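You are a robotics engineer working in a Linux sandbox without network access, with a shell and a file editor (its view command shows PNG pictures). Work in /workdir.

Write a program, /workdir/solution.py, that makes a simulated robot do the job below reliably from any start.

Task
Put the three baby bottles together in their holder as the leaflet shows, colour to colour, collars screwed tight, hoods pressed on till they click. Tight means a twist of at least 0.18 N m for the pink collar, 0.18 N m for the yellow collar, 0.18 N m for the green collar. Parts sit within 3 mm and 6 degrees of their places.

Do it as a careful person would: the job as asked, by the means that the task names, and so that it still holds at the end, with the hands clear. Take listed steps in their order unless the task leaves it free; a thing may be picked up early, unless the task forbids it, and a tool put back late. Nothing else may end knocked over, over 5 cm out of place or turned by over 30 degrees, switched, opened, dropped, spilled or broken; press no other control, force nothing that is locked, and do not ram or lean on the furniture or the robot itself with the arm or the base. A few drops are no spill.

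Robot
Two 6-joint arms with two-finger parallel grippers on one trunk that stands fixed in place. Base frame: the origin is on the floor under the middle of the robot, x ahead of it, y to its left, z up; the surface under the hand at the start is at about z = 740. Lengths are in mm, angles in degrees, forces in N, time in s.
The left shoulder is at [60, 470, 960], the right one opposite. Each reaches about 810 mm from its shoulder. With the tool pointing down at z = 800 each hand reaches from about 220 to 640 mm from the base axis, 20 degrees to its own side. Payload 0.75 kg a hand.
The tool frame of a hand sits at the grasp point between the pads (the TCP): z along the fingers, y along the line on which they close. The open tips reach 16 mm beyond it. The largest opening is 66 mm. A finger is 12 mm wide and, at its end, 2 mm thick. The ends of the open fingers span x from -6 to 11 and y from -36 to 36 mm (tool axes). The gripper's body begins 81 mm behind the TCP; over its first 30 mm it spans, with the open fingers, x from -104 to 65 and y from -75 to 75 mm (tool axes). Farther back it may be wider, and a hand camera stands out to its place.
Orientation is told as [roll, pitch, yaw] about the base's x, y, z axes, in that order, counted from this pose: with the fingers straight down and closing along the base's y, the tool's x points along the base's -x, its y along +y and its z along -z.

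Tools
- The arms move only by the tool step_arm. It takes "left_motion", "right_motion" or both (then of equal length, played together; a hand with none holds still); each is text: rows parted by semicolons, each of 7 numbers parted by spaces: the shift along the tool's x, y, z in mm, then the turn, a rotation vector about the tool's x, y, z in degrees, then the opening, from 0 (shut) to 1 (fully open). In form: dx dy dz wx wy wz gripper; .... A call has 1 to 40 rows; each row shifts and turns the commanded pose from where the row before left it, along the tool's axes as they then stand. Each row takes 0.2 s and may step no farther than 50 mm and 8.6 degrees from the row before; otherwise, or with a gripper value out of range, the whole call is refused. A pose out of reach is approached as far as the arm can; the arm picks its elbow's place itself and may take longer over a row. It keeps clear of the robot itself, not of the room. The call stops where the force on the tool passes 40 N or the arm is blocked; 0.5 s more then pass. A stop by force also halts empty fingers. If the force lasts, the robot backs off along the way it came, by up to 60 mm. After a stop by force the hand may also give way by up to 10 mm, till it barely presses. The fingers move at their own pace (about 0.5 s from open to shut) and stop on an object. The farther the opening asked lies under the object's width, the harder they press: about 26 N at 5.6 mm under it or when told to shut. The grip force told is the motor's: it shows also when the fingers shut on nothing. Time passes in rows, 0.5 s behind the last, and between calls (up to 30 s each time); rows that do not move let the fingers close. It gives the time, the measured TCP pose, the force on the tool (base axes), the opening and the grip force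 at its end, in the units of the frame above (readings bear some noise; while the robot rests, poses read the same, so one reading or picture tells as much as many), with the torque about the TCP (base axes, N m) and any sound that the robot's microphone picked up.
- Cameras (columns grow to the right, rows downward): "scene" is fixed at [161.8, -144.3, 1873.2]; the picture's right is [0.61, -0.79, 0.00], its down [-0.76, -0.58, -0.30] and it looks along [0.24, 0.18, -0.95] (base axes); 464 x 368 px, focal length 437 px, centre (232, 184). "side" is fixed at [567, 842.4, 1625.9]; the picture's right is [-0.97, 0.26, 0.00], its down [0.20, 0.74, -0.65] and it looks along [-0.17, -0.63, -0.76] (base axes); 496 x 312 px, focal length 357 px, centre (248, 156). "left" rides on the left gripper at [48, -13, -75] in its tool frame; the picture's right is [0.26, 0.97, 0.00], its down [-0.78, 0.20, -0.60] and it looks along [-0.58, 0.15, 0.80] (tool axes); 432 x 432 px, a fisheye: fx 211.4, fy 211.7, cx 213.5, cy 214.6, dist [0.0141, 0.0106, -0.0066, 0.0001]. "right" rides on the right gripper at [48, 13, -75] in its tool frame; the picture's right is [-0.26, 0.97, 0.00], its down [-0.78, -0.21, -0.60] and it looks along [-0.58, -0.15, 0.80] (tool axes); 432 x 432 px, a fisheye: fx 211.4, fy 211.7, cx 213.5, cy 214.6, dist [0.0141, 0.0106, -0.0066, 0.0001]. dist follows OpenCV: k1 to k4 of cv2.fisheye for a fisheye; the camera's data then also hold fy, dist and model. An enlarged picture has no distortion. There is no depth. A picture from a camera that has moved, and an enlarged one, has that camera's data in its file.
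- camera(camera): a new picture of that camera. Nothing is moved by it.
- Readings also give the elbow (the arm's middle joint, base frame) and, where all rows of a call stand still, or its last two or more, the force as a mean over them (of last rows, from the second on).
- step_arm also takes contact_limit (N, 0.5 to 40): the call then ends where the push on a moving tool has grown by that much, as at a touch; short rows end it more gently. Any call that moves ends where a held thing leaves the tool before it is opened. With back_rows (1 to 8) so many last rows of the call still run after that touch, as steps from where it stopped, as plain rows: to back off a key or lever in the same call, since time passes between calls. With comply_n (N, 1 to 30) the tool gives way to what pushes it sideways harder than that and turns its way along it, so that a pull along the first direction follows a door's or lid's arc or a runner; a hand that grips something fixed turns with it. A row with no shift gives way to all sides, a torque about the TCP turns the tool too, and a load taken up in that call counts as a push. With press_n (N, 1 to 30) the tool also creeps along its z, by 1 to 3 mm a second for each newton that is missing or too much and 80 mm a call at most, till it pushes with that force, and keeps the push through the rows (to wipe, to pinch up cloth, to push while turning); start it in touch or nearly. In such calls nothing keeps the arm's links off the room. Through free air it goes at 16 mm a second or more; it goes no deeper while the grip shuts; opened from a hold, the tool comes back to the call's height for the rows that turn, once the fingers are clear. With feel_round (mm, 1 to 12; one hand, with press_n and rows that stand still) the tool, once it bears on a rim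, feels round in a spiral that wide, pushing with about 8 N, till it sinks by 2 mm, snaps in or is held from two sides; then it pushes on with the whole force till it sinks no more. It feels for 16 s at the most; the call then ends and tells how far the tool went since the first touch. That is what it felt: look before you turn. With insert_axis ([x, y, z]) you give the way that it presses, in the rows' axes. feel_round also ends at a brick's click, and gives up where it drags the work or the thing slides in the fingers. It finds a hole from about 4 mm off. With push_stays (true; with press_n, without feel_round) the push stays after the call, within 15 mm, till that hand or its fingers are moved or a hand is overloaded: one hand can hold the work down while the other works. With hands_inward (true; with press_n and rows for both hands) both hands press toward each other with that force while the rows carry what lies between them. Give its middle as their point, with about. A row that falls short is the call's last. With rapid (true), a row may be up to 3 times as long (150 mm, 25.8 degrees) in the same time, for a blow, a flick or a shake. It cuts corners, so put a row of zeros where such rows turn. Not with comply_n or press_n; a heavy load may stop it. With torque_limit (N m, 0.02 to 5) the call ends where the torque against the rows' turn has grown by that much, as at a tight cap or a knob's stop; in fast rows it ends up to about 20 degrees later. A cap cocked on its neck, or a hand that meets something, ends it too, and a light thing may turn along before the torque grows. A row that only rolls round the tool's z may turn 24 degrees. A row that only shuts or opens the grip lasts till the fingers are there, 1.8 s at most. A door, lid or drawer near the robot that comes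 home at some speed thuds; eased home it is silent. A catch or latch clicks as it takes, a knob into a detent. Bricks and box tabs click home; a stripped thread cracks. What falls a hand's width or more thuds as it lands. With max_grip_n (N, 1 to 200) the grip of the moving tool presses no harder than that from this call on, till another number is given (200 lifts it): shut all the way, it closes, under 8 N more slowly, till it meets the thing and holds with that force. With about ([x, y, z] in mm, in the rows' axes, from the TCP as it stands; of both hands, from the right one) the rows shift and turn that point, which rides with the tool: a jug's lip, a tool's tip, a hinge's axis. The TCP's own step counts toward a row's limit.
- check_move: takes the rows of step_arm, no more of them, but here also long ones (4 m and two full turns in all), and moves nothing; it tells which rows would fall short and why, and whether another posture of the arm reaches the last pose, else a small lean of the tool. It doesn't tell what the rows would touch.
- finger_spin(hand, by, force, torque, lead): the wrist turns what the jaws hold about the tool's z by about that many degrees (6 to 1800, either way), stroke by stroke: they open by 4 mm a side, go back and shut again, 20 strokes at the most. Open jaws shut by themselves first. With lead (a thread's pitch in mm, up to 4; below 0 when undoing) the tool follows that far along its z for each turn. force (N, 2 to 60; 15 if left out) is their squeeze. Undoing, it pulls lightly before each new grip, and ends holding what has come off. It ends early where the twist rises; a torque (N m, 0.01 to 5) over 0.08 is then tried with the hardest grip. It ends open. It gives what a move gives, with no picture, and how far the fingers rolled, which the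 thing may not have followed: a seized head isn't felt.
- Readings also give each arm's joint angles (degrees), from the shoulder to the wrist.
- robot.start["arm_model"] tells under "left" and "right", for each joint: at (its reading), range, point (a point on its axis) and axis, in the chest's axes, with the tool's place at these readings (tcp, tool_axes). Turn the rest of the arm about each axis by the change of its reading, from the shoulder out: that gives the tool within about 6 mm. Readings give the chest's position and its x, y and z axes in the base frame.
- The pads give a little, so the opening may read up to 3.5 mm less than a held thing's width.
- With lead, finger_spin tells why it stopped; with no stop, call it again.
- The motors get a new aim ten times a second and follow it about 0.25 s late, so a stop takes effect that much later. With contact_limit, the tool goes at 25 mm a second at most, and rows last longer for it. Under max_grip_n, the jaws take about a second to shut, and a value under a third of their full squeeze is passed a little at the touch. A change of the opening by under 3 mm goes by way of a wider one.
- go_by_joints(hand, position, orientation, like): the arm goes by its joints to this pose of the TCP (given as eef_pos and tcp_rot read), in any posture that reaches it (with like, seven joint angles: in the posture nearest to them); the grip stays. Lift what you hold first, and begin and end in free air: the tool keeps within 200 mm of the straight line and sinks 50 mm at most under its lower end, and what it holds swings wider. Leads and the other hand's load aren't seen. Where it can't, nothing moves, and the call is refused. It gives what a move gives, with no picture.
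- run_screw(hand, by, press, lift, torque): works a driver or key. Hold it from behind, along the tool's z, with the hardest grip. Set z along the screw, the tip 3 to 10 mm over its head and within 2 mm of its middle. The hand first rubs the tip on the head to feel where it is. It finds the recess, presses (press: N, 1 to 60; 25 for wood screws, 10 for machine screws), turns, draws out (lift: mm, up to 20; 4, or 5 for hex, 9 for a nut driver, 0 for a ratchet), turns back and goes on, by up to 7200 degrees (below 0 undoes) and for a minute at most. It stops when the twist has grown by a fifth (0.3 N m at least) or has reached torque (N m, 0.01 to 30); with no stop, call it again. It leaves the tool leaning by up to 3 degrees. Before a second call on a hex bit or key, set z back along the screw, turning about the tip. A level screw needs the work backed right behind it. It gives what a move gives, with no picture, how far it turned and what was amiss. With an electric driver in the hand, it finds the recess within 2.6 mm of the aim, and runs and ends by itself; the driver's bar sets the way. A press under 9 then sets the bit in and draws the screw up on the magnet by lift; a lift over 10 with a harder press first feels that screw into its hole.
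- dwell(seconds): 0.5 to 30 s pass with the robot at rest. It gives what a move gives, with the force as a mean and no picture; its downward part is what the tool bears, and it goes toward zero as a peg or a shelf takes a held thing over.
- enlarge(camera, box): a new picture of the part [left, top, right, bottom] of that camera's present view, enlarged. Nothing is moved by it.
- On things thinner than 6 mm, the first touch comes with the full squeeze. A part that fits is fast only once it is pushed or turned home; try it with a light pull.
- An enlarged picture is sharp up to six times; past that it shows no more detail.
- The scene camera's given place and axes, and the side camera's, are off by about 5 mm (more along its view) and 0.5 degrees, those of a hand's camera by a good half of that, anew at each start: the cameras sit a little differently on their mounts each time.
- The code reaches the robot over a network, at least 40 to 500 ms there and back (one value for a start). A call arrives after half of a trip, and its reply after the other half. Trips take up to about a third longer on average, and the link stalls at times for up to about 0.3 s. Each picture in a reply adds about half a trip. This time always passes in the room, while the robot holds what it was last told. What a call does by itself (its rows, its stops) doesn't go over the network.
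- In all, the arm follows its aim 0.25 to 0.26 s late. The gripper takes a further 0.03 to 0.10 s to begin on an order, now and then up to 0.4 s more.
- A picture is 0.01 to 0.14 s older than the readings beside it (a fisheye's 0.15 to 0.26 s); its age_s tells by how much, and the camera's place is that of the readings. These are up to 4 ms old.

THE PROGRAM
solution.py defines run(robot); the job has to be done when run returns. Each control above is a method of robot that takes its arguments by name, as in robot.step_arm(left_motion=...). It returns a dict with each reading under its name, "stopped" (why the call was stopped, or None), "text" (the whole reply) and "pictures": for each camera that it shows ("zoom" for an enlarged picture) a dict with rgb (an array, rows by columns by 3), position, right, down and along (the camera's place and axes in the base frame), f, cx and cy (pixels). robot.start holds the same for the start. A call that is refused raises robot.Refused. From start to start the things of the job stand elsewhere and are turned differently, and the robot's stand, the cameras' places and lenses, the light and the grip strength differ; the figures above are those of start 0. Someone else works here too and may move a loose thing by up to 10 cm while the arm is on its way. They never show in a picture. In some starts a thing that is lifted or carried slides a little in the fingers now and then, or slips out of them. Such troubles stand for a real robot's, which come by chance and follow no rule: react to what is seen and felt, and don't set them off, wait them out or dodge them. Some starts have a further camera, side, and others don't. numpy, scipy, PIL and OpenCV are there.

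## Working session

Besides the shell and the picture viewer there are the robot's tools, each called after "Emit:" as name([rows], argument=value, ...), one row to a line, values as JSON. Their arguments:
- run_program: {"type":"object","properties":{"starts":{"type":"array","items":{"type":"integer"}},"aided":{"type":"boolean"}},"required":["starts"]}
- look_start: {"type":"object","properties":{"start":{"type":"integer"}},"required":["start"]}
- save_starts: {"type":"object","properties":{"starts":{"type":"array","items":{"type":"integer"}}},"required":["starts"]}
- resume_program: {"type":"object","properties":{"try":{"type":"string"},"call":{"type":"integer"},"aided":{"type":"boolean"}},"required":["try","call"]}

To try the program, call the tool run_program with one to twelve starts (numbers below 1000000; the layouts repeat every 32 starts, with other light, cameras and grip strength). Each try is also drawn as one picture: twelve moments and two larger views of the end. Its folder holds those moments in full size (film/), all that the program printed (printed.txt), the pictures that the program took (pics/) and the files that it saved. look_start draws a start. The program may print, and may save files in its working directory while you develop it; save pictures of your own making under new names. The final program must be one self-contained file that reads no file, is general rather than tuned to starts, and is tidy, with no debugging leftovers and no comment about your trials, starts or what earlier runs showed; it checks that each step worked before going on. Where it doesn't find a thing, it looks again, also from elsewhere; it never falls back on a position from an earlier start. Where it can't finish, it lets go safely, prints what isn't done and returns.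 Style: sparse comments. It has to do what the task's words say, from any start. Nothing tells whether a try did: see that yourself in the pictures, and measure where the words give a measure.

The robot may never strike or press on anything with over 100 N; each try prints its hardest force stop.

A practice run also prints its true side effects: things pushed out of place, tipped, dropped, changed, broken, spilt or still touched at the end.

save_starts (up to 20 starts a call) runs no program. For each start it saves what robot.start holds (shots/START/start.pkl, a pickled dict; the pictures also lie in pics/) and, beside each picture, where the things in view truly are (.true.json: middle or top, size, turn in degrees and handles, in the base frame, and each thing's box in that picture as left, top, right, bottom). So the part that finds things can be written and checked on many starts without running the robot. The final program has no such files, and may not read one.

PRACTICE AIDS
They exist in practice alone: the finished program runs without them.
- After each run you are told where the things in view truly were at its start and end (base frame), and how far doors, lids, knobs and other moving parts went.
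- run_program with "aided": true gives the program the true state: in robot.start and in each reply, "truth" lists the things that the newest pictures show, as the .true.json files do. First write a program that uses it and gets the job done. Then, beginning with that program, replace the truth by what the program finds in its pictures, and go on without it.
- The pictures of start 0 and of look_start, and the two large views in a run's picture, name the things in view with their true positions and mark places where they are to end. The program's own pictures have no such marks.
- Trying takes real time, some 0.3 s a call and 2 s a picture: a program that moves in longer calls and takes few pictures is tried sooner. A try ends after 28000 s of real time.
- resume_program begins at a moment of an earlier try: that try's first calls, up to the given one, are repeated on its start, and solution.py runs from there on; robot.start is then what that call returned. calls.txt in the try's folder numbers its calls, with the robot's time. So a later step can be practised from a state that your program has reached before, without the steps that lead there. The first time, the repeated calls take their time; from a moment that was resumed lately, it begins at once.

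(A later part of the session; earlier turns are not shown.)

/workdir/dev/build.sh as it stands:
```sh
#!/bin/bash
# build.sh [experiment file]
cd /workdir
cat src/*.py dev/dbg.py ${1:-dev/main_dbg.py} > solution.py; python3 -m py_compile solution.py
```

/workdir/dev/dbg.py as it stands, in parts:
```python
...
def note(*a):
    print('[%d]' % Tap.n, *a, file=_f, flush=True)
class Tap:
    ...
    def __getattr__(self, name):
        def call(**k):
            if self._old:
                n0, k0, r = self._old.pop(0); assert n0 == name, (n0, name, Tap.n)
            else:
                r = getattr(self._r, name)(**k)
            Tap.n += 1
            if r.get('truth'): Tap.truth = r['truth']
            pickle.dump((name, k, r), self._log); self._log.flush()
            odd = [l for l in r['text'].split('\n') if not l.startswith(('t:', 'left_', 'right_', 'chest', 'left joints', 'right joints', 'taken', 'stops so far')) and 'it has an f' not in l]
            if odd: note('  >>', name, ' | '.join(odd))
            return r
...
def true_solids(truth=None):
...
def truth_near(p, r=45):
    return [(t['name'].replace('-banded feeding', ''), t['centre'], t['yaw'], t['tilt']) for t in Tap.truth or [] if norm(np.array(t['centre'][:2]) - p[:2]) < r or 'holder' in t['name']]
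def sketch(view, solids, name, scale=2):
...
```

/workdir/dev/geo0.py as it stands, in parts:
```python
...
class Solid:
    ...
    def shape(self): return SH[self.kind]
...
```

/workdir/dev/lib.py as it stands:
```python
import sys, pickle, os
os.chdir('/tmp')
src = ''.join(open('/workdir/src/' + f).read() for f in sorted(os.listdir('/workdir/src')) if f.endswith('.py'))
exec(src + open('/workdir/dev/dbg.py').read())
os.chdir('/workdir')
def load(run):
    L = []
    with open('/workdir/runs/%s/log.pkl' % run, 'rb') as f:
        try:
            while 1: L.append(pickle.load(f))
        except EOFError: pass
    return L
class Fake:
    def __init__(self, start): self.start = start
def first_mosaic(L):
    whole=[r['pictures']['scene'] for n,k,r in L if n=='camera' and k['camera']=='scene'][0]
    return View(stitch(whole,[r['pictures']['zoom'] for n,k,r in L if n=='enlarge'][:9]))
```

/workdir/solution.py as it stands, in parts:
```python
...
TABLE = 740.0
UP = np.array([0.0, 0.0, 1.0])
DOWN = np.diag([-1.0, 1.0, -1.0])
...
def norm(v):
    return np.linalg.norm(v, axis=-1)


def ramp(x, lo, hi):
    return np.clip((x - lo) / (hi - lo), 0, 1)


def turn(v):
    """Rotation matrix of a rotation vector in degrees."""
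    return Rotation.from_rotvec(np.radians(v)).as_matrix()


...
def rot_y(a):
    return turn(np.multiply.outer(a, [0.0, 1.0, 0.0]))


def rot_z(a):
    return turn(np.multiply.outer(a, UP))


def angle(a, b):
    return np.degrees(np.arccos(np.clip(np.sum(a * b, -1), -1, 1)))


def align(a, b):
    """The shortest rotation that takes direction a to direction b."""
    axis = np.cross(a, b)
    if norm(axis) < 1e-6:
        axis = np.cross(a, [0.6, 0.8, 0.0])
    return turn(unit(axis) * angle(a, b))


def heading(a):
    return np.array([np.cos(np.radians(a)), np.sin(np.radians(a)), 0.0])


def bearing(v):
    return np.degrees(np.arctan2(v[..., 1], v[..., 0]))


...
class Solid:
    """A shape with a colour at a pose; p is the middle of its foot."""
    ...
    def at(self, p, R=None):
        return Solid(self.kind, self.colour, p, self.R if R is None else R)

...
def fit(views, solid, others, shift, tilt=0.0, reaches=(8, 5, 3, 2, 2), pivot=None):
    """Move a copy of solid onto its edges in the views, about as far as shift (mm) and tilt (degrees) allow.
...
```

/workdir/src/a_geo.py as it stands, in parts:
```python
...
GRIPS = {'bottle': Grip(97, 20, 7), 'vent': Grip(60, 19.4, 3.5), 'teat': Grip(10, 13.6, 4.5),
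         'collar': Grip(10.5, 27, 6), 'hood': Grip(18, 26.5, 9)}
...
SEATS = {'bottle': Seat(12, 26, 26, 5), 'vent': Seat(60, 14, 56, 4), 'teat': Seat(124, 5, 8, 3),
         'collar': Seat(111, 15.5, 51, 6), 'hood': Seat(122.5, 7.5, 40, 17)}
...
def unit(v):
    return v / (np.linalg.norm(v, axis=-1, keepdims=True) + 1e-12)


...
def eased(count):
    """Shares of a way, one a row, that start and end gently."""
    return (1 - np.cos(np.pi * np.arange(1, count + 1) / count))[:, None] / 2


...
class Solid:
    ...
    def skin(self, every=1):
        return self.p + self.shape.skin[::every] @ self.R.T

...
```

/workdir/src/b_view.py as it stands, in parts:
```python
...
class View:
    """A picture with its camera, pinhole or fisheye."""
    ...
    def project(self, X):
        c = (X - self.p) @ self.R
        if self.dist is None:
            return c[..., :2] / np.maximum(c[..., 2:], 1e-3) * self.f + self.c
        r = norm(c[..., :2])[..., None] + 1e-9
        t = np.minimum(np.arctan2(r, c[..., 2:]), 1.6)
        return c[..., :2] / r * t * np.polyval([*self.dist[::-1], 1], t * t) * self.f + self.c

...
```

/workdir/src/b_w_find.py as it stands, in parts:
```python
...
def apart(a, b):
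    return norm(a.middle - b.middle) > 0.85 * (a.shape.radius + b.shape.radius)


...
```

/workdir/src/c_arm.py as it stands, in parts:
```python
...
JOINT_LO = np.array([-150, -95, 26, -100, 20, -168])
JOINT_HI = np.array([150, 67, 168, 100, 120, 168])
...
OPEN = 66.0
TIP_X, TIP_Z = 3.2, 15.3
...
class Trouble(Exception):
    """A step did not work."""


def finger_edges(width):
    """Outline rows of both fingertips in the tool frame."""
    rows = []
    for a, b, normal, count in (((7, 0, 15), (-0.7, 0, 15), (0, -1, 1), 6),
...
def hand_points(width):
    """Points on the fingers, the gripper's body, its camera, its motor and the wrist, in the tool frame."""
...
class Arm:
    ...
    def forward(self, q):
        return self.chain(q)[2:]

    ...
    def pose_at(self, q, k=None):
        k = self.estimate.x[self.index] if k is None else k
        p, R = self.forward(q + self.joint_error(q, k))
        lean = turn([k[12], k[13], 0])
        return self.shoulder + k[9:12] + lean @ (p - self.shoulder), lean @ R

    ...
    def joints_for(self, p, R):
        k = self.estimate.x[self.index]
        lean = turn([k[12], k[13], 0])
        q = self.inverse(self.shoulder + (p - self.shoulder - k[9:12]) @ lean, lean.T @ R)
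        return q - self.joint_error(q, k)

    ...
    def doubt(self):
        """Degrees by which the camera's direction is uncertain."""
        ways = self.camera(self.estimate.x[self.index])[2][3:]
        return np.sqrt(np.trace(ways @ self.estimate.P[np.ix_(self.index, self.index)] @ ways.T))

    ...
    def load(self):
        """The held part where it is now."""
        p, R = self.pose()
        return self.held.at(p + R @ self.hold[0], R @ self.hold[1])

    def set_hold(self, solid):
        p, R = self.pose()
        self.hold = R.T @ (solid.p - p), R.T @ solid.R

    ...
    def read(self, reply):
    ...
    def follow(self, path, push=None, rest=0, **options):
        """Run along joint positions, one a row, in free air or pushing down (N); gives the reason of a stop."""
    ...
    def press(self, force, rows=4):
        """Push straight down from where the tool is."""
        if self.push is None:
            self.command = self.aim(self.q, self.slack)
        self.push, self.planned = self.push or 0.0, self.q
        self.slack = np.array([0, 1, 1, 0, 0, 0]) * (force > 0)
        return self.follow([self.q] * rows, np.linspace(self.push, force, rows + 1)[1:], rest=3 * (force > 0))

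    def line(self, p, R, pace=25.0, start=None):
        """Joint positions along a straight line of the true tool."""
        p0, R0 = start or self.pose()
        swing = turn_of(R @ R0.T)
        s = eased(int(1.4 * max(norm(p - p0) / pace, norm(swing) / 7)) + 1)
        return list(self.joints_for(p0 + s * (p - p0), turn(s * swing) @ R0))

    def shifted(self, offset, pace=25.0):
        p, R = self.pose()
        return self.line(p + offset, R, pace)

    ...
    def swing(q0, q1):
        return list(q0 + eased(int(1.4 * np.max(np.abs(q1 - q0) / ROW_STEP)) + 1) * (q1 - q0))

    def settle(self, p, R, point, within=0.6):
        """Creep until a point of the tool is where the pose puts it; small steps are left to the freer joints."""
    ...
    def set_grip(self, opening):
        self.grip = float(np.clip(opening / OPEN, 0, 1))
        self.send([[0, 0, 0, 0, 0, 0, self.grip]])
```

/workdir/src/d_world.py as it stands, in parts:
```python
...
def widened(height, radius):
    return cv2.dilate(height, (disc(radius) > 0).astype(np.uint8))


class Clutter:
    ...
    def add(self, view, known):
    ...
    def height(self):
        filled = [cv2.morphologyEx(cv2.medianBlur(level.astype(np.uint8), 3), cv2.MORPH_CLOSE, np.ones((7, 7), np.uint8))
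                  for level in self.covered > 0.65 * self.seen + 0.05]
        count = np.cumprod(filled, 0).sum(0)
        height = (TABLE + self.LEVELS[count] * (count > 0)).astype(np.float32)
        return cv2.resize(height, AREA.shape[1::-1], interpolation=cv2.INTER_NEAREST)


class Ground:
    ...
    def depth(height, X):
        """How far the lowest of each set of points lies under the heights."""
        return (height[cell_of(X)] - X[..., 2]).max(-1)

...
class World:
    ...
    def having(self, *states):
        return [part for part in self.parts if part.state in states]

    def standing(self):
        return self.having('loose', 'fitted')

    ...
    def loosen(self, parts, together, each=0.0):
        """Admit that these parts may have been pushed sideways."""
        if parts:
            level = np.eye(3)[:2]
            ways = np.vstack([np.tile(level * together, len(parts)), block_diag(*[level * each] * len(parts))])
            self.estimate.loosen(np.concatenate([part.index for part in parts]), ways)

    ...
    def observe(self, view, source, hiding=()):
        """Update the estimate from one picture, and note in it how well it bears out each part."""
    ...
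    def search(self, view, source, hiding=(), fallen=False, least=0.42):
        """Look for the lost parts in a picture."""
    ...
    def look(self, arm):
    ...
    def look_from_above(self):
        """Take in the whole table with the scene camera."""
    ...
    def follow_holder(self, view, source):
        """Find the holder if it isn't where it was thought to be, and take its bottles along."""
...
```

View /tmp/m.png

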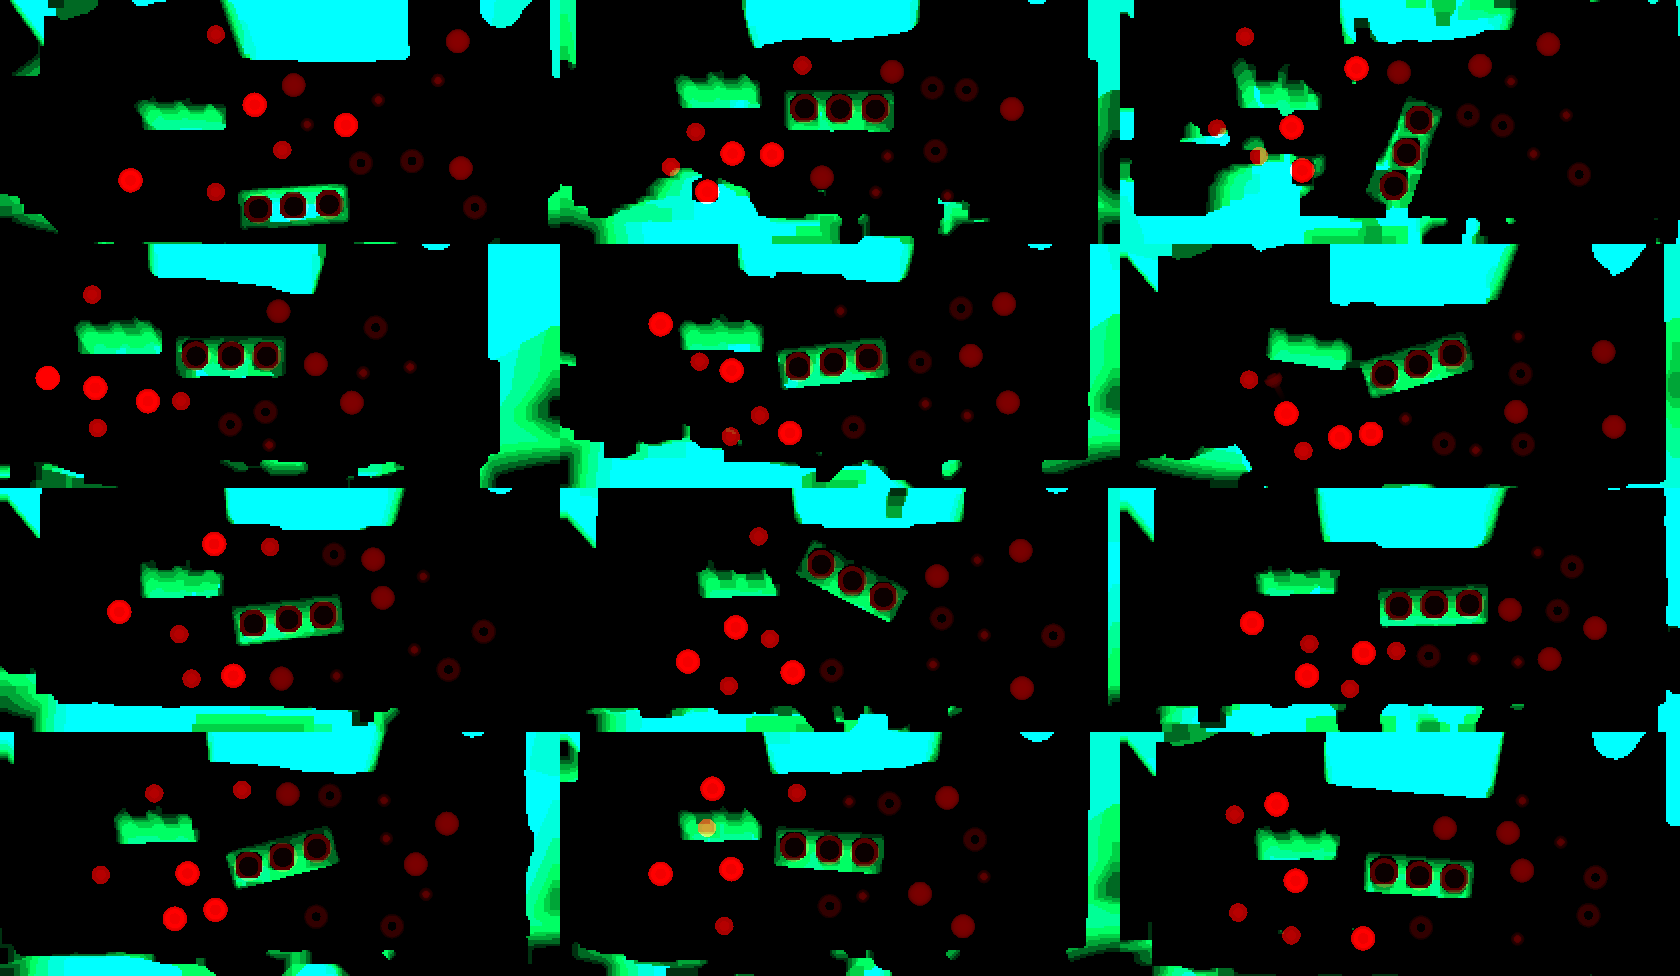

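```bash
cd /workdir; sed -i 's/self.covered > 0.65 \* self.seen/self.covered > 0.75 * self.seen/' src/d_world.py; cat > src/e_plan.py <<'E'


# ---------------------------------------------------------------- planning

TILTS = np.array([0, 6, 12, 18, 24, 30, 37, 45, 53, 62, -25, -37, -45, -53, -62])
HEADINGS = np.arange(0, 360, 12)
IMPOSSIBLE = 60.0
Move = namedtuple('Move', 'cost arm tilt spot')


def tool(tilt, way):
    """The tool's turn with the fingers leaning by tilt toward the heading way, the camera behind them."""
    return rot_z(way) @ rot_y(-np.asarray(tilt, float)) @ DOWN


def pad(kind):
    """The point of the tool that goes to a part's grip."""
    return np.array([TIP_X, 0, TIP_Z - GRIPS[kind].depth])


def opening(kind):
    return min(OPEN, 2 * GRIPS[kind].radius + 18)


def grip_point(solid):
    return solid.p + solid.axis * GRIPS[solid.kind].height


def strain(arm, p, R):
    """How awkward poses are for the arm."""
    q = arm.joints_for(p, R)
    margin = np.minimum(q - JOINT_LO, JOINT_HI - q).min(-1)
    return (100 * (margin < 1) + 3 * ramp(margin, 14, 1) ** 2 + (q[..., 3] / 50) ** 2 + 0.6 * (q[..., 5] / 120) ** 2
            + (angle(R[..., 2], -UP) / 24) ** 2)


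def grasps(arm, solid, ground, lift):
    """Tool turns for holding solid, by tilt and heading, and their costs; the hand must be free to rise by lift."""
    frame = solid.R
    if solid.lean > 20:
        frame = rot_z(bearing(solid.axis)) @ rot_y(solid.lean)
    R = frame @ tool(TILTS[:, None], HEADINGS)
    p = grip_point(solid) - R @ pad(solid.kind)
    cost = np.maximum(strain(arm, p, R), strain(arm, p + UP * lift, R)) + 1.5 * (TILTS[:, None] < 0)
    cost += 100 * (np.abs(R[..., 2, 1]) > 0.1 + np.sin(np.radians(solid.lean)) * (solid.lean < 20))
    fit_for = cost < IMPOSSIBLE
    cost[fit_for] += ground.cost(p[fit_for, None] + hand_points(opening(solid.kind)) @ np.swapaxes(R[fit_for], -1, -2))
    return R, cost


def approach_height(solid):
    """How far over its grasp the hand stands clear of a part."""
    return max(solid.skin(3)[:, 2].max() + 18, TABLE + 60) - grip_point(solid)[2] + GRIPS[solid.kind].depth


def seated(part, stack):
    """The part as it is to sit on the stack."""
    return Solid(part.kind, part.colour, np.r_[centre_of(stack), TABLE + SEATS[part.kind].height])


def centre_of(stack):
    return np.mean([part.p[:2] for part in stack[{1: 0, 2: 1, 3: 1, 4: 1, 5: 4}[len(stack)]:]], 0)


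def column(world, p):
    return [part for part in world.standing() if norm(part.p[:2] - p[:2]) < 15]


class Planner:
    """Chooses arms and tilts; a part keeps its tilt in the hand, so taking and putting it share one."""

    def __init__(self, world):
        self.world, self.known = world, {}

    def by_tilt(self, solid, lift, without):
        ground = self.world.ground(without)
        return np.array([grasps(arm, solid, ground, lift)[1].min(1) for arm in self.world.arms])

    def taking(self, part):
        if part not in self.known:
            self.known[part] = self.by_tilt(part, 15, [part] + column(self.world, part.p))
        return self.known[part]

    def putting(self, part, stack):
        key = part.kind, stack[0]
        if key not in self.known:
            self.known[key] = self.by_tilt(seated(part, stack), SEATS[part.kind].clear + 6, stack)
        return self.known[key]

    def best(self, cost, spot=None):
        side, tilt = np.unravel_index(cost.argmin(), cost.shape)
        return Move(cost[side, tilt], self.world.arms[side], tilt, spot)

    def direct(self, part, stack):
        return self.best(self.taking(part) + self.putting(part, stack))

    def spots(self, part):
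        """Free places on the table, those nearest to both shoulders first, with the costs of holding the part there."""
        ground = self.world.ground([part])
        free = widened(np.maximum(ground.tight, ground.clutter), part.shape.radius + 22) < TABLE + 1
        places = AREA[::10, ::10][free[::10, ::10] & (AREA[::10, ::10, 0] > 270)] + UP * TABLE
        far = np.max([norm(places - arm.shoulder) for arm in self.world.arms], 0)
        for place in places[np.argsort(far)[:20]]:
            solid = Solid(part.kind, part.colour, place)
            yield solid, np.array([grasps(arm, solid, ground, 15)[1].min(1) for arm in self.world.arms])

    def next_move(self, part, stack):
        """The move onto the stack, or first to a place on the table from where that goes better."""
        move = self.direct(part, stack)
        detour = 12 if part.kind == 'vent' else 2.5
        if move.cost > self.taking(part).min() + self.putting(part, stack).min() + detour:
            for solid, cost in self.spots(part):
                first = self.best(self.taking(part) + cost, solid)
                total = first.cost + (cost + self.putting(part, stack)).min() + detour
                if total < move.cost:
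                    move = first._replace(cost=total)
        return move


def raised(arm, p, R, z):
    """The pose lifted to the height z, and leaning outward as far as the arm's reach then needs."""
    p = np.r_[p[:2], max(z, p[2])]
    across = heading(bearing(p - arm.shoulder) - 90)
    leans = turn(across * np.array([0, 4, 8, 12, 17, 22, 28, 35, 45, -10, -20])[:, None]) @ R
    margins = arm.margin(p, leans)
    return p, leans[np.argmax(np.minimum(margins, 4))]


def route(arm, p, R, ground):
    """Joint positions that lead up, over all that stands in between, and down to a pose."""
    start = arm.pose()
    points = hand_points(arm.width)
    if arm.held:
        points = np.vstack([points, (arm.load().skin(25) - start[0]) @ start[1]])
    for z in np.arange(min(start[0][2], p[2]), 1100, 15):
        first, last = raised(arm, *start, z), raised(arm, p, R, z)
        across = arm.swing(arm.joints_for(*first), arm.joints_for(*last))
        X = np.array([at + points @ turned.T for at, turned in map(arm.pose_at, across)])
        if ground.depth(ground.wide, X).max() < -12 and X[..., 2].min() > TABLE + 75:
            break
    up = arm.line(*first) if norm(first[0] - start[0]) > 1 else []
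    down = arm.line(p, R, start=last) if norm(last[0] - p) > 1 else []
    return up + across + down
E
cat > src/f_job.py <<'E'


# ---------------------------------------------------------------- the job

PARKED = {'left': np.array([85, -45, 135, 0, 85, 0.0]), 'right': np.array([-15, -45, 135, 0, 85, 0.0])}
OUTLOOKS = {'left': (((400, 200), 0, 0), ((380, 60), 15, 70), ((440, 380), 10, -70), ((380, 500), 0, 0)),
            'right': (((420, -150), 10, -70), ((360, -20), 15, 60), ((380, -200), 0, 0))}
THREAD_TURN, THREAD_PITCH, COLLAR_DROP = 546.0, 4.0, 6.0
TIGHT = 0.22


class Job:
    def __init__(self, robot):
        self.world = World(robot)
        self.out, self.tight, self.clicked = set(self.world.arms), set(), set()

    # getting about

    def park(self, arm):
        if arm in self.out:
            arm.move(route(arm, *arm.pose_at(PARKED[arm.side]), self.world.ground()))
            self.out.remove(arm)

    def travel(self, arm, p, R):
        for other in self.world.arms:
            if other is not arm:
                self.park(other)
        self.out.add(arm)
        arm.move(route(arm, p, R, self.world.ground()), rest=1)

    def withdraw(self, arm, height):
        """Straight up as far as the arm's reach allows, then leaning."""
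        p, R = arm.pose()
        steps = np.arange(height, 0, -3)
        straight = steps[np.argmax(arm.margin(p + UP * steps[:, None], R) > 0.5)]
        path = arm.line(p + UP * straight, R, 12)
        if straight < height:
            path += arm.line(*raised(arm, p, R, p[2] + height), 12, (p + UP * straight, R))
        arm.move(path, rest=1)

    def look_at(self, point, tried):
        """Look at a point from a side that isn't among the tried headings."""
        R = tool(TILTS[:6, None], HEADINGS)
        p = point + UP * 95 - heading(HEADINGS) * 60
        seen = sum((20 * ramp(angle(heading(HEADINGS), heading(way)), 80, 0) for way in tried), 0)
        ground = self.world.ground()
        crowd = ground.cost(p[:, None] + hand_points(OPEN) @ np.swapaxes(R, -1, -2))
        cost = np.array([strain(arm, p, R) + seen + crowd for arm in self.world.arms])
        side, tilt, way = np.unravel_index(cost.argmin(), cost.shape)
        tried.append(HEADINGS[way])
        self.travel(self.world.arms[side], p[way], R[tilt, way])
        return self.world.look(self.world.arms[side])

    # finding the parts

    def look_round(self, arm, shift=0.0):
        for (x, y), tilt, yaw in OUTLOOKS[arm.side]:
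            p = np.array([x, y + shift, 950.0])
            self.travel(arm, p, tool(tilt, bearing(p - arm.shoulder)) @ rot_z(-yaw))
            yield self.world.look(arm)

    def survey(self, needed):
        """Find the needed parts: from above, then with the hand cameras, which this also calibrates."""
        world = self.world
        for attempt in range(3):
            for arm in world.arms:
                self.park(arm)
            above = world.look_from_above()
            for arm in world.arms[::-1]:
                if arm.doubt() > 0.6 or any(part.state == 'lost' for part in needed):
                    for view in self.look_round(arm, (0, 40, -40)[attempt]):
                        if view.placed and attempt:
                            world.follow_holder(view, arm)
                            world.search(view, arm, fallen=True, least=0.35)
            world.observe(above, world.scene)
            world.clutter.add(above, world.standing())
            if all(arm.doubt() < 0.6 for arm in world.arms) and all(part.state != 'lost' for part in needed):
                return

    def tell_bottles_apart(self):
        """Give each loose bottle the colour of its band; gives the pairs of bottle and stack."""
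        bottles = [part for part in self.world.having('loose') if part.kind == 'bottle']
        free = [i for i, stack in enumerate(self.world.stacks) if len(stack) == 1]
        tried = {bottle: [] for bottle in bottles}
        for _ in range(3 * len(bottles)):
            bottle = min(bottles, key=lambda part: np.diff(np.sort(part.votes))[-1] + 0.2 * len(tried[part]))
            if np.diff(np.sort(bottle.votes))[-1] > 0.5 or bottle.state != 'loose':
                break
            self.look_at(bottle.p + bottle.axis * 80, tried[bottle])
        order = max(itertools.permutations(free, len(bottles)),
                    key=lambda order: sum(bottle.votes[i] for bottle, i in zip(bottles, order)))
        return [(bottle, self.world.stacks[i]) for bottle, i in zip(bottles, order)]

    # taking and putting

    def confirm(self, arm, part):
        """Look at a part that is about to be gripped."""
        world = self.world
        view = world.look(arm)
        if part.state != 'lost' and (part.lean > 2 or view.support.get(part, 0) < 0.5):
            solid, view.support[part] = fit([view], part, world.standing(), 3, 6 * (part.lean > 2), (12, 8, 5, 3, 2, 2))
            part.put(solid, [1, 1, 1], part.state)
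        if view.support.get(part, 0) < 0.4:
            part.state = 'lost' if part.state == 'loose' else part.state
            raise Trouble("the %s isn't where it was" % part)

    def take(self, arm, part, tilt):
        world, kind = self.world, part.kind
        turns, cost = grasps(arm, part, world.ground([part] + column(world, part.p)), 15)
        way, planned, above = cost[tilt].argmin(), part.at(part.p), approach_height(part)
        note('TAKE', part, part.p, round(part.lean), arm.side, 'tilt', TILTS[tilt], 'way', HEADINGS[way], 'cost %.1f' % cost[tilt, way])  #DBG

        def grasp():
            R = align(planned.axis, part.axis) @ turns[tilt, way]
            return grip_point(part) - R @ pad(kind), R

        p, R = grasp()
        arm.grip = 1.0
        self.travel(arm, *raised(arm, p, R, p[2] + above))
        self.confirm(arm, part)
        if norm(part.middle - planned.middle) > 15:
            raise Changed('the %s has moved' % part)
        arm.grip = opening(kind) / OPEN
        p, R = grasp()
        self.descend(arm, p, R, above)
        arm.settle(p, R, pad(kind), 1.0)
        self.confirm(arm, part)
        arm.settle(*grasp(), pad(kind), 1.0)
        p, R = arm.pose()
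        if norm(p - grasp()[0]) > 3.5:
            raise Trouble('the hand did not get down to the %s' % part)
        arm.set_grip(0)
        p, R = arm.pose()
        note('grip', arm.width, R.T @ (grip_point(part) - p) - pad(kind), truth_near(part.p, 25))  #DBG
        if not -5 < arm.width - 2 * GRIPS[kind].radius < 2:
            raise Trouble('the grip on the %s is wrong' % part)
        arm.held, part.state = part, 'held'
        arm.set_hold(part.at(part.p + R[:, 1] * (R[:, 1] @ (p - grip_point(part)))))
        self.withdraw(arm, 15 + (self.rise_off(part) if part.p[2] > TABLE + 5 else 0))

    def rise_off(self, part):
        stacked = any(norm(stack[0].p[:2] - part.p[:2]) < 20 for stack in self.world.stacks)
        return SEATS[part.kind].clear if stacked else 0

    def descend(self, arm, p, R, height):
        """Come down onto a pose from over it."""
        over = raised(arm, p, R, p[2] + height)
        path = arm.line(*over, 8) if norm(over[0] - arm.pose()[0]) > 1.5 else []
        arm.move(path + arm.line(p, R, 9, over))

    def put(self, arm, stack, spot):
        """Lower the held part onto its stack, or onto a spot on the table, and let go."""
        world, part = self.world, arm.held
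        seat = Seat(0, 4, 8, 3) if spot else SEATS[part.kind]
        goal = (lambda: spot) if spot else (lambda: seated(part, stack))
        turns, cost = grasps(arm, goal(), world.ground([] if spot else stack), seat.clear + 6)
        tilt = np.argmax(turns[:, 0, 2] @ arm.hold[1][:, 2])
        turned = turns[tilt, cost[tilt].argmin()]
        note('PUT', part, goal().p, 'tilt', TILTS[tilt], 'way', HEADINGS[cost[tilt].argmin()], 'cost %.1f' % cost[tilt].min())  #DBG

        def pose(lift):
            R = align(turned @ arm.hold[1][:, 2], UP) @ turned
            return goal().p + UP * lift - R @ arm.hold[0], R

        def height():
            return arm.load().p[2] - goal().p[2]

        self.travel(arm, *pose(seat.clear + 6))
        view = world.look(arm)
        if not spot and max(view.support.get(below, 0) for below in stack[-2:]) < 0.4:
            raise Trouble("the %s isn't where it was" % stack[-1])
        if spot and any(not apart(spot, other) for other in world.standing()):
            raise Trouble('the place for the %s is taken' % part)
        if norm((pose(0)[0] - arm.pose()[0])[:2]) > 3:
            arm.move(arm.line(*pose(seat.clear + 6), 6))
        for miss in np.array([(0, 0, 0), (0, 0, 0), (1.5, 0, 0), (-1.5, 0, 0), (0, 1.5, 0), (0, -1.5, 0)]):
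            arm.move(arm.line(*pose(seat.entry + 3), 8))
            if not spot:
                mouth = arm.hold[0] + arm.hold[1][:, 2] * 42 * (part.kind == 'vent')
                arm.settle(*pose(seat.entry + 3), mouth, 1.5)
                world.look(arm)
                p, R = pose(seat.entry + 3)
                arm.settle(p + miss, R, mouth, 1.2 if part.kind == 'vent' else 0.6)
            arm.heard = ''
            for lift in (seat.entry - 7, 0) if seat.entry > 10 else (0,):
                arm.follow(arm.shifted(UP * (lift - height()), 3), push=0)
                if height() > lift + 4.5:
                    break
            else:
                arm.press(seat.push)
            note('down', arm.load().p - goal().p, arm.force, arm.heard)  #DBG
            if height() < 2.8:
                break
            arm.press(0)
            world.loosen(stack[1:], 1.0)
        else:
            raise Trouble('the %s would not go down' % part)
        arm.press(0)
        placed = arm.load()
        self.let_go(arm, opening(part.kind))
        part.put(Solid(part.kind, part.colour, np.r_[placed.p[:2], goal().p[2]]), [1.2, 1.2, 0.7], 'loose' if spot else 'fitted')
        if not spot:
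            world.loosen(stack[1:], 1.0, 0.3)
            world.loosen([each[0] for each in world.stacks], 0.5, 0.1)
            stack.append(part)
        self.withdraw(arm, approach_height(part))

    def let_go(self, arm, width=OPEN):
        arm.held = None
        arm.set_grip(width)

    def inspect(self, arm, stack):
        """See that the top part of a stack sits straight in its place; else count it as loose again."""
        world, part, tried = self.world, stack[-1], []
        views = [world.look(arm)]
        while True:
            goal = seated(part, stack[:-1])
            solid, support = fit(views, part, world.standing(), [2, 2, 1.5], [3, 3, 0], (10, 6, 4, 2, 2))
            off = solid.p - goal.p + UP * COLLAR_DROP * (part in self.tight)
            note('inspect', part, '%.2f' % support, off, '%.1f' % solid.lean, truth_near(part.p, 25))  #DBG
            if support > 0.45 and solid.lean < 4.5 and norm(off[:2]) < 3 and abs(off[2]) < 3:
                return
            if len(views) == 3:
                break
            views.append(self.look_at(part.middle + UP * 10, tried))
        stack.pop()
        self.tight.discard(part)
        part.put(solid, [2, 2, 2], 'loose' if support > 0.45 else 'lost')
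        raise Trouble("the %s doesn't sit right" % part)

    # screwing

    def plan_stroke(self, stack, tips, span):
        """Arm, tilt and run of headings for turning the collar clockwise by up to span degrees."""
        ground, ways = self.world.ground(stack), np.arange(0, -720, -6)
        R = tool(TILTS[:7, None], ways)
        p = tips - R @ [TIP_X, 0, TIP_Z]
        crowd = np.tile(ground.cost(p[:, :60, None] + hand_points(OPEN) @ np.swapaxes(R[:, :60], -1, -2)), 2)
        options = []
        for arm in self.world.arms:
            q = arm.joints_for(p, R)
            margin = np.minimum(arm.margin(p, R), arm.margin(p + UP * 12, R))
            fine = (margin > 2) & (crowd < 14) & (np.abs(q[..., 3]) < 60)
            cost = strain(arm, p, R) + crowd
            for tilt, first in zip(*np.nonzero(fine[:, :60])):
                steps = np.argmin(np.r_[fine[tilt, first:first + int(span / 6) + 2], False]) - 1
                if steps > 1:
                    worth = min(steps * 6, span) / (6 + cost[tilt, first:first + steps + 1].mean())
                    options.append((worth, arm, TILTS[tilt], ways[first], min(steps * 6, span)))
        if not options:
            raise Trouble('no hand can turn the %s' % stack[-1])
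        return max(options, key=lambda option: option[0])[1:]

    def grip_collar(self, stack, over_foot, span):
        """Grip the collar with the fingertips that far over its foot; gives the arm and the degrees it can turn."""
        world, collar = self.world, stack[-1]
        arm, tilt, way, span = self.plan_stroke(stack, collar.p + UP * over_foot, span)
        tip = np.array([TIP_X if tilt else 1.5, 0, TIP_Z])
        R = tool(tilt, way)
        note('STROKE', collar, collar.p, arm.side, 'tilt', tilt, 'way', way, 'span', span)  #DBG

        def pose():
            return collar.p + UP * (over_foot + 5 * np.sin(np.radians(tilt))) - R @ tip, R

        p0, R0 = arm.pose()
        if norm(p0 - pose()[0]) < 25 and arm.grip == 1 and self.is_clear(arm, pose()[0], R, stack):
            arm.move(self.round_about(arm, *pose(), tip), rest=1)
        else:
            arm.grip = 1.0
            self.travel(arm, *raised(arm, *pose(), TABLE + 185))
            self.confirm(arm, collar)
            self.descend(arm, *pose(), TABLE + 185 - pose()[0][2])
        self.confirm(arm, collar)
        arm.settle(*pose(), tip, 0.8)
        arm.set_grip(0)
        note('collar grip', arm.width, arm.pose()[0] - pose()[0], truth_near(collar.p, 25))  #DBG
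        if not 41 < arm.width < 56:
            raise Trouble('the grip on the %s is wrong' % collar)
        return arm, span

    def round_about(self, arm, p, R, tip):
        """Joint positions that turn the open hand round the collar to a pose."""
        p0, R0 = arm.pose()
        tilts = angle(R0[:, 2], -UP), angle(R[:, 2], -UP)
        ways = np.array([bearing(R0[:, 1]), bearing(R[:, 1])]) - 90
        rolls = arm.q[5], arm.joints_for(p, R)[5]
        ways[1] += 360 * np.round((ways[0] - (rolls[1] - rolls[0]) - ways[1]) / 360)
        s = eased(int(max(abs(ways[1] - ways[0]), 1.5 * abs(tilts[1] - tilts[0])) / 6) + 3)
        turns = tool(tilts[0] + s[:, 0] * (tilts[1] - tilts[0]), ways[0] + s[:, 0] * (ways[1] - ways[0]))
        return list(arm.joints_for((1 - s) * (p0 + R0 @ tip) + s * (p + R @ tip) - turns @ tip, turns))

    def is_clear(self, arm, p, R, stack):
        path = np.array(self.round_about(arm, p, R, np.array([TIP_X, 0, TIP_Z])))
        X = np.array([at + hand_points(OPEN) @ turned.T for at, turned in map(arm.pose_at, path)])
        return np.minimum(path - JOINT_LO, JOINT_HI - path).min() > 0.5 and self.world.ground(stack).cost(X).max() < 16

    def twist(self, arm, degrees, pace, torque):
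        """Turn the gripped collar about its own axis, pressing on; gives the degrees turned and the reason of a stop."""
        p, R = arm.pose()
        centre = p + R @ [TIP_X if angle(R[:, 2], -UP) > 3 else 1.5, 0, TIP_Z]
        a = np.linspace(0, degrees, int(degrees / pace) + 2)[1:]
        path = arm.joints_for(centre + rot_z(-a) @ (p - centre) - UP * a[:, None] * THREAD_PITCH / 360, rot_z(-a) @ R)
        stopped = arm.follow(path, push=arm.push, rest=3, torque_limit=torque)
        turned = (bearing(R[:, 1]) - bearing(arm.pose()[1][:, 1]) + 20) % 360 - 20
        note('twist', degrees, 'turned %.0f' % turned, 'F', arm.force, 'T', np.round(arm.torque * 100), arm.pose()[0] + arm.pose()[1] @ R.T @ (centre - p) - centre, stopped and stopped[:60])  #DBG
        return turned, stopped

    def unhand(self, arm, stack, turned):
        collar = stack[-1]
        arm.press(0)
        arm.set_grip(OPEN)
        collar.p = np.r_[collar.p[:2], max(collar.p[2] - turned * THREAD_PITCH / 360, TABLE + SEATS['collar'].height - COLLAR_DROP)]
        self.world.loosen(stack[1:], 1.0, 0.2)
        self.world.loosen([each[0] for each in self.world.stacks], 0.5, 0.1)

    def screw(self, stack):
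        """Run the collar down and tighten it, pressing so that the bottle can't spin in its ring."""
        collar, left = stack[-1], THREAD_TURN - 10
        while left > 25:
            arm, span = self.grip_collar(stack, 5, min(left, 290))
            arm.press(16)
            turned, stopped = self.twist(arm, span, 8, 0.15)
            self.unhand(arm, stack, turned)
            left -= max(turned, 25)
        for _ in range(14):
            arm, span = self.grip_collar(stack, 18.5, 90)
            if not arm.press(22):
                arm.press(np.clip(22 + 31 - arm.force[2], 24, 38), 3)
            note('pressed', arm.push, arm.force, arm.width)  #DBG
            turned, stopped = self.twist(arm, span, 2.5, TIGHT)
            held_fast = 'torque' in stopped if stopped else abs(arm.torque[2]) > TIGHT - 0.01
            self.unhand(arm, stack, turned)
            if held_fast:
                self.tight.add(collar)
                self.withdraw(arm, 42)
                return self.inspect(arm, stack)
        raise Trouble('the %s would not get tight' % collar)

    # the order of work

    def pairs(self, kind):
        """The loose parts of a kind with the stacks that they go on."""
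        if kind == 'bottle':
            return self.tell_bottles_apart()
        parts = [part for part in self.world.having('loose') if part.kind == kind]
        stacks = [stack for stack in self.world.stacks if len(stack) == ORDER.index(kind) + 1]
        return [(part, stack) for part in parts for stack in stacks if part.colour in (None, stack[0].colour)]

    def choose(self, kind):
        """The next part, its stack and its move."""
        pairs, planner = self.pairs(kind), Planner(self.world)
        if not pairs:
            raise Trouble('found no %s' % kind)
        cost = {(part, stack[0]): min(planner.direct(part, stack).cost, planner.taking(part).min() + 20) for part, stack in pairs}
        count = min(len({key[k] for key in cost}) for k in (0, 1))
        chosen = min((some for some in itertools.combinations(cost, count) if all(len(set(keys)) == count for keys in zip(*some))),
                     key=lambda some: sum(map(cost.get, some)))
        part, stack = min((pair for pair in pairs if (pair[0], pair[1][0]) in chosen), key=lambda pair: planner.taking(pair[0]).min())
        return part, stack, planner.next_move(part, stack)

    def step(self):
        """Do the next thing that the leaflet asks for; gives False when all is done."""
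        stacks = self.world.stacks
        for stack in stacks:
            if len(stack) == 5 and stack[-1] not in self.tight:
                self.screw(stack)
                return True
        done = min(len(stack) for stack in stacks) - 1
        if done == len(ORDER):
            return False
        kind = ORDER[done]
        needed = [part for part in self.world.having('lost') if part.kind in ('ring', kind)]
        if needed:
            self.survey(needed)
        part, stack, move = self.choose(kind)
        if move.cost > IMPOSSIBLE:
            raise Trouble('no hand can bring the %s to its place' % part)
        self.take(move.arm, part, move.tilt)
        self.put(move.arm, stack, move.spot)
        if not move.spot:
            self.inspect(move.arm, stack)
        return True

    def recover(self):
        """Free the hands after a step has failed."""
        for arm in self.out.copy():
            if arm.push:
                arm.press(0)
            if not arm.held:
                self.let_go(arm, max(arm.width + 14, 50))
            self.withdraw(arm, 60)
            if arm.held:
                planner = Planner(self.world)
                tilt = np.argmax(tool(TILTS, 0)[:, 2] @ arm.hold[1][:, 2])
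                spot = min(planner.spots(arm.held), key=lambda option: option[1][self.world.arms.index(arm), tilt])[0]
                self.put(arm, None, spot)

    def run(self):
        self.survey(self.world.parts)
        for _ in range(70):
            try:
                if not self.step():
                    break
            except Changed as change:
                note('CHANGED', change)  #DBG
            except Trouble as trouble:
                print('Trying again: %s.' % trouble)
                note('TROUBLE', trouble)  #DBG
                raise  #DBG
                self.recover()
        for arm in self.world.arms:
            self.park(arm)
E
python3 - <<'E'
f='/workdir/src/c_arm.py'; s=open(f).read()
s=s.replace('''    """A step did not work."""
''','''    """A step did not work."""


class Changed(Exception):
    """Things aren't as a step was planned for."""
''')
open(f,'w').write(s)
f='/workdir/dev/dbg.py'; s=open(f).read()
s=s.replace("""    return [(t['name'].replace('-banded feeding', ''), t['centre'], t['yaw'], t['tilt']) for t in Tap.truth or [] if norm(np.array(t['centre'][:2]) - p[:2]) < r or 'holder' in t['name']]""",
"""    return ' '.join('%s(%d %d %d y%d t%d)' % (t['name'].split()[-1][:3], *t['centre'][:2], t['foot_top_z'][0], t['yaw'], t['tilt']) for t in Tap.truth or [] if norm(np.array(t['centre'][:2]) - p[:2]) < r)""")
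s=s.replace("pickle.dump((name, k, r), self._log)","pickle.dump((name, k, r), self._log)")
open(f,'w').write(s)
E
cat > dev/main_dbg.py <<'E'


def run(robot):
    Job(Tap(robot)).run()
E
dev/build.sh; python3 -m pyflakes solution.py 2>/dev/null | head
```

```text
(no output)
```

Emit:
run_program(starts=[3], aided=true)

```text
start 3: the program crashed; ended at 65 s after 27 calls; force stops 0; side effects: none; picture: runs/021_start3/film.png
truly, at the start (base frame, mm): bottle holder middle [520.0, 300.0, 759.0], turned -90.0 degrees; pink-banded feeding bottle middle [440.0, 640.0, 792.0], turned 46.0 degrees; vent tube middle [341.0, 634.0, 774.0], turned -70.0 degrees; teat middle [494.0, -146.0, 759.0], turned 48.0 degrees; yellow-banded feeding bottle middle [467.0, 762.0, 792.0], turned -67.0 degrees; vent tube middle [675.0, 649.0, 774.0], turned -110.0 degrees; teat middle [299.0, 206.0, 759.0], turned 64.0 degrees; green-banded feeding bottle middle [407.0, 508.0, 792.0], turned -76.0 degrees; vent tube middle [408.0, 425.0, 774.0], turned 153.0 degrees; teat middle [479.0, -29.0, 759.0], turned 120.0 degrees; pink collar middle [592.0, -60.0, 752.0], turned 99.0 degrees; pink hood middle [500.0, 89.0, 764.0], turned 1.0 degrees; yellow collar middle [350.0, 303.0, 752.0], turned -15.0 degrees; yellow hood middle [405.0, -1.0, 764.0], turned -13.0 degrees; green collar middle [381.0, 215.0, 752.0], turned 51.0 degrees; green hood middle [632.0, 183.0, 764.0], turned 73.0 degrees
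truly, at the end (base frame, mm): bottle holder middle [520.0, 300.0, 759.0], turned -90.0 degrees; pink-banded feeding bottle middle [440.0, 640.0, 792.0], turned 46.0 degrees; vent tube middle [341.0, 634.0, 774.0], turned -70.0 degrees; teat middle [494.0, -146.0, 759.0], turned 48.0 degrees; yellow-banded feeding bottle middle [467.0, 762.0, 792.0], turned -67.0 degrees; vent tube middle [675.0, 649.0, 774.0], turned -110.0 degrees; teat middle [299.0, 206.0, 759.0], turned 64.0 degrees; green-banded feeding bottle middle [407.0, 508.0, 792.0], turned -76.0 degrees; vent tube middle [408.0, 425.0, 774.0], turned 153.0 degrees; teat middle [479.0, -29.0, 759.0], turned 120.0 degrees; pink collar middle [592.0, -60.0, 752.0], turned 99.0 degrees; pink hood middle [500.0, 89.0, 764.0], turned 1.0 degrees; yellow collar middle [350.0, 303.0, 752.0], turned -15.0 degrees; yellow hood middle [405.0, -1.0, 764.0], turned -13.0 degrees; green collar middle [381.0, 215.0, 752.0], turned 51.0 degrees; green hood middle [632.0, 183.0, 764.0], turned 73.0 degrees
Traceback (most recent call last):
  File "solution.py", line 1671, in run
    Job(Tap(robot)).run()
    ~~~~~~~~~~~~~~~~~~~^^
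  File "solution.py", line 1600, in run
    if not self.step():
           ~~~~~~~~~^^
  File "solution.py", line 1573, in step
    part, stack, move = self.choose(kind)
                        ~~~~~~~~~~~^^^^^^
  File "solution.py", line 1549, in choose
    pairs, planner = self.pairs(kind), Planner(self.world)
                     ~~~~~~~~~~^^^^^^
  File "solution.py", line 1542, in pairs
    return self.tell_bottles_apart()
           ~~~~~~~~~~~~~~~~~~~~~~~^^
  File "solution.py", line 1287, in tell_bottles_apart
    self.look_at(bottle.p + bottle.axis * 80, tried[bottle])
    ~~~~~~~~~~~~^^^^^^^^^^^^^^^^^^^^^^^^^^^^^^^^^^^^^^^^^^^^
  File "solution.py", line 1241, in look_at
    R = tool(TILTS[:6, None], HEADINGS)
  File "solution.py", line 1068, in tool
    return rot_z(way) @ rot_y(-np.asarray(tilt, float)) @ DOWN
                        ~~~~~^^^^^^^^^^^^^^^^^^^^^^^^^^
  File "solution.py", line 51, in rot_y
    return turn(np.multiply.outer(a, [0.0, 1.0, 0.0]))
  File "solution.py", line 43, in turn
    return Rotation.from_rotvec(np.radians(v)).as_matrix()
           ~~~~~~~~~~~~~~~~~~~~^^^^^^^^^^^^^^^
  File "scipy/spatial/transform/_rotation.pyx", line 1280, in scipy.spatial.transform._rotation.Rotation.from_rotvec
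ValueError: Expected `rot_vec` to have shape (3,) or (N, 3), got (6, 1, 3)
```

```bash
cd /workdir; python3 - <<'E'
f='/workdir/src/a_geo.py'; s=open(f).read()
s=s.replace("return Rotation.from_rotvec(np.radians(v)).as_matrix()","return Rotation.from_rotvec(np.radians(v).reshape(-1, 3)).as_matrix().reshape(*np.shape(v), 3)")
open(f,'w').write(s)
E
cat > dev/fake.py <<'E'
# kinematic stand-in for the robot: tests logic and planning only.  usage: fake.py layout...
exec(open('/workdir/dev/lib.py').read())
import time, traceback, json
sketch=lambda *a:None
RGB={'pink':(.85,.3,.5),'yellow':(.85,.68,.12),'green':(.2,.65,.28),'white':(.8,.78,.75),'blue':(.15,.42,.8),'amber':(.75,.45,.1)}
def render(view,solids,arm=None):
    h,w=view.blind.shape; im=np.zeros((h,w,3),np.uint8); im[:]=(95,55,33); polys=[]
    a=heading(np.arange(0,361,12))
    for s in solids:
        pr=s.shape.profile
        if s.kind=='bottle': pr=np.insert(pr,3,[(27,64),(27,73)],0)
        if ((s.middle-view.p)@view.R)[2]<5: continue
        for (r0,z0),(r1,z1) in zip(pr,np.roll(pr,-1,0)):
            if r0==r1==0: continue
            A=s.p+(a*r0+UP*z0)@s.R.T; B=s.p+(a*r1+UP*z1)@s.R.T
            Q=np.stack([A[:-1],A[1:],B[1:],B[:-1]],1); n=unit((unit(a[:-1]+a[1:])*(z1-z0)-UP*(r1-r0))@s.R.T); c=Q.mean(1)
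            col=np.array(RGB[s.colour if (s.kind=='bottle' and z0==64) else s.tint]); uv=np.round(view.project(Q).clip(-2e3,4e3)*16).astype(np.int32)
            sh=(0.72+0.28*n[:,2])*(0.2 if s.kind=='collar' and z1<=z0 and z0<24.9 and r0<22.5 else 1)
            for i in np.nonzero(np.sum(n*(view.p-c),1)>0)[0]: polys.append((norm(c[i]-view.p),uv[i],col*sh[i]*255))
    for d,uv,c in sorted(polys,key=lambda x:-x[0]): cv2.fillConvexPoly(im,uv,c.tolist(),cv2.LINE_8,4)
    if arm:
        p,R=arm.forward(arm.q)
        for side,pair in itertools.product((1,-1),zip(FINGER,FINGER[1:])):
            C=[(x,side*(arm.width/2+t),z) for z,lo,hi,th in pair for x in (lo+1,hi-1) for t in (0,th)]
            cv2.fillConvexPoly(im,cv2.convexHull(np.round(view.project(p+np.array(C)@R.T)).astype(np.int32)),(15,15,15))
    return cv2.GaussianBlur(im,(0,0),0.7)
class Sim:
    Refused=Exception
    def __init__(s,n,event=None):
        s.start=pickle.load(open('/workdir/shots/%d/start.pkl'%n,'rb')); s.event=event
        tr=json.load(open([os.path.join(d,f) for d,_,fs in os.walk('/workdir/shots/%d'%n) for f in fs if f.endswith('scene.true.json')][0]))
        s.T=true_solids(TRUTHS[n])
        for t in s.T:
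            if getattr(t,'tilt',0)>30: m=t.middle; t.R=rot_z(t.yaw)@rot_y(75); t.p=np.r_[m[:2],0]-t.axis*34; t.p[2]+=740-t.skin()[:,2].min()
        s.held={}; s.w={'left':66,'right':66}; s.rows=0; s.calls=0; s.pics=0; s.hits={}; s.grips=0
    def step_arm(s,torque_limit=None,**k):
        (key,text),=k.items(); side=key[:-7]; arm=s.job.world.arms[side=='right']; s.calls+=1
        rows=np.array([r.split() for r in text.split(';')],float); assert len(rows)<=40 and norm(rows[:,:3]).max()<50 and norm(rows[:,3:6]).max()<8.6,rows; s.rows+=len(rows)+4
        q0=arm.q; q=arm.planned; p0,R0=arm.forward(q0); p,R=arm.forward(q); g=rows[-1,6]; r={'stopped':None}
        if np.minimum(q-JOINT_LO,JOINT_HI-q).min()<-1.5: s.hits['limit']=q.round()
        if side in s.held:
            t,hp,hR=s.held[side]
            if torque_limit:
                t.turned=getattr(t,'turned',0)+(bearing(R0[:,1])-bearing(R[:,1])+20)%360-20; t.p[2]=851-min(t.turned,546)/91
                if t.turned>546: r['stopped']='torque'
            elif not hasattr(t,'turned'): t.p,t.R=p+R@hp,R@hR
            if t.kind=='hood' and abs(t.p[2]-862.5)<2: r['heard']='snap'
            if s.event and s.event(s,t,side): pass
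            elif g>0:
                del s.held[side]
                if not hasattr(t,'turned'):
                    t.R=np.eye(3); t.p[2]=740 if t.p[2]<746 else 740+SEATS[t.kind].height
        if g==0 and side not in s.held and s.w[side]>1:
            s.w[side]=0
            for t in s.T:
                if t.kind!='ring' and norm(grip_point(t)-p-R@pad(t.kind))<(16 if t.kind=='collar' else 5) and (t.kind!='collar' or not any(o.kind=='hood' and norm(o.p-t.p)<25 for o in s.T)):
                    s.held[side]=t,R.T@(t.p-p),R.T@t.R; s.w[side]=2*GRIPS[t.kind].radius-2.5; s.grips+=1
        elif g>0: s.w[side]=66*g
        r.update({side+'_eef_pos':p,side+'_tcp_rot':Rotation.from_matrix(R@DOWN).as_euler('xyz',degrees=True),side+'_width':s.w[side],side+'_contact_force':[0,0,arm.push or 0],side+'_torque':[0,0,0]})
        return r
    def camera(s,camera):
        s.pics+=1; pic=dict(s.start['pictures'][camera]); v=View(pic); arm=None
        if camera!='scene':
            arm=s.job.world.arms[camera=='right']; v.p,v.R,_=arm.camera(np.zeros(20))
        else: s.big=dict(pic,rgb=np.zeros((1104,1392,3),np.uint8),f=3*pic['f'],cx=3*pic['cx'],cy=3*pic['cy']); s.big['rgb']=render(View(s.big),s.T)
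        pic['rgb']=render(v,s.T,arm); s.last=pic['rgb']; return {'pictures':{camera:pic}}
    def enlarge(s,camera,box):
        l,t,r,b=[3*x for x in box]; return {'pictures':{'zoom':dict(s.big,rgb=s.big['rgb'][t:b,l:r],cx=s.big['cx']-l,cy=s.big['cy']-t)}}
TRUTHS={n:load('020_start%d'%n)[0][2]['truth'] for n in range(12)}
for n in range(12,16):
    T={}
    for d,_,fs in list(os.walk('/workdir/shots/%d'%n))+list(os.walk('/workdir/shots/%d'%(n+32))):
        for f in fs:
            if f.endswith('.true.json'):
                j=json.load(open(os.path.join(d,f)))
                for t in (j if isinstance(j,list) else j['things']): T[t['name'],round(t['centre'][0]/30),round(t['centre'][1]/30)]=t
    TRUTHS[n]=list(T.values())
def go(n,event=None):
    sim=Sim(n,event); job=sim.job=Job(sim); t0=time.process_time(); note('=====',n); global MOVES; MOVES=[]
    try: job.run()
    except Exception: print(''.join(traceback.format_exc().splitlines(True)[-7:])); cv2.imwrite('/tmp/last.png',sim.last[...,::-1])
    print(n,len(sim.T),[len(s) for s in job.world.stacks],'calls',sim.calls,'pics',sim.pics,'sim %ds'%(sim.rows/5),'cpu %ds'%(time.process_time()-t0),sim.hits,' '.join(MOVES),flush=True)
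_note=note
def note(*a):
    _note(*a)
    if a[0]=='TAKE': MOVES.append('%s%s%d'%(a[1].kind[0],a[4][0].upper(),a[6]))
    if a[0]=='STROKE': MOVES.append('(%s%d:%d)'%(a[3][0].upper(),a[5],a[9]))
if __name__=='__main__':
    for n in sys.argv[1:]: go(int(n))
E
export OMP_NUM_THREADS=1 OPENBLAS_NUM_THREADS=1; python3 dev/fake.py 3
```

```text
Trying again: the bottle doesn't sit right.
  File "/workdir/dev/fake.py", line 80, in go
    try: job.run()
         ~~~~~~~^^
  File "<string>", line 1600, in run
  File "<string>", line 1579, in step
  File "<string>", line 1427, in inspect
Trouble: the bottle doesn't sit right

3 18 [1, 1, 1] calls 25 pics 16 sim 90s cpu 8s {} bL0
```

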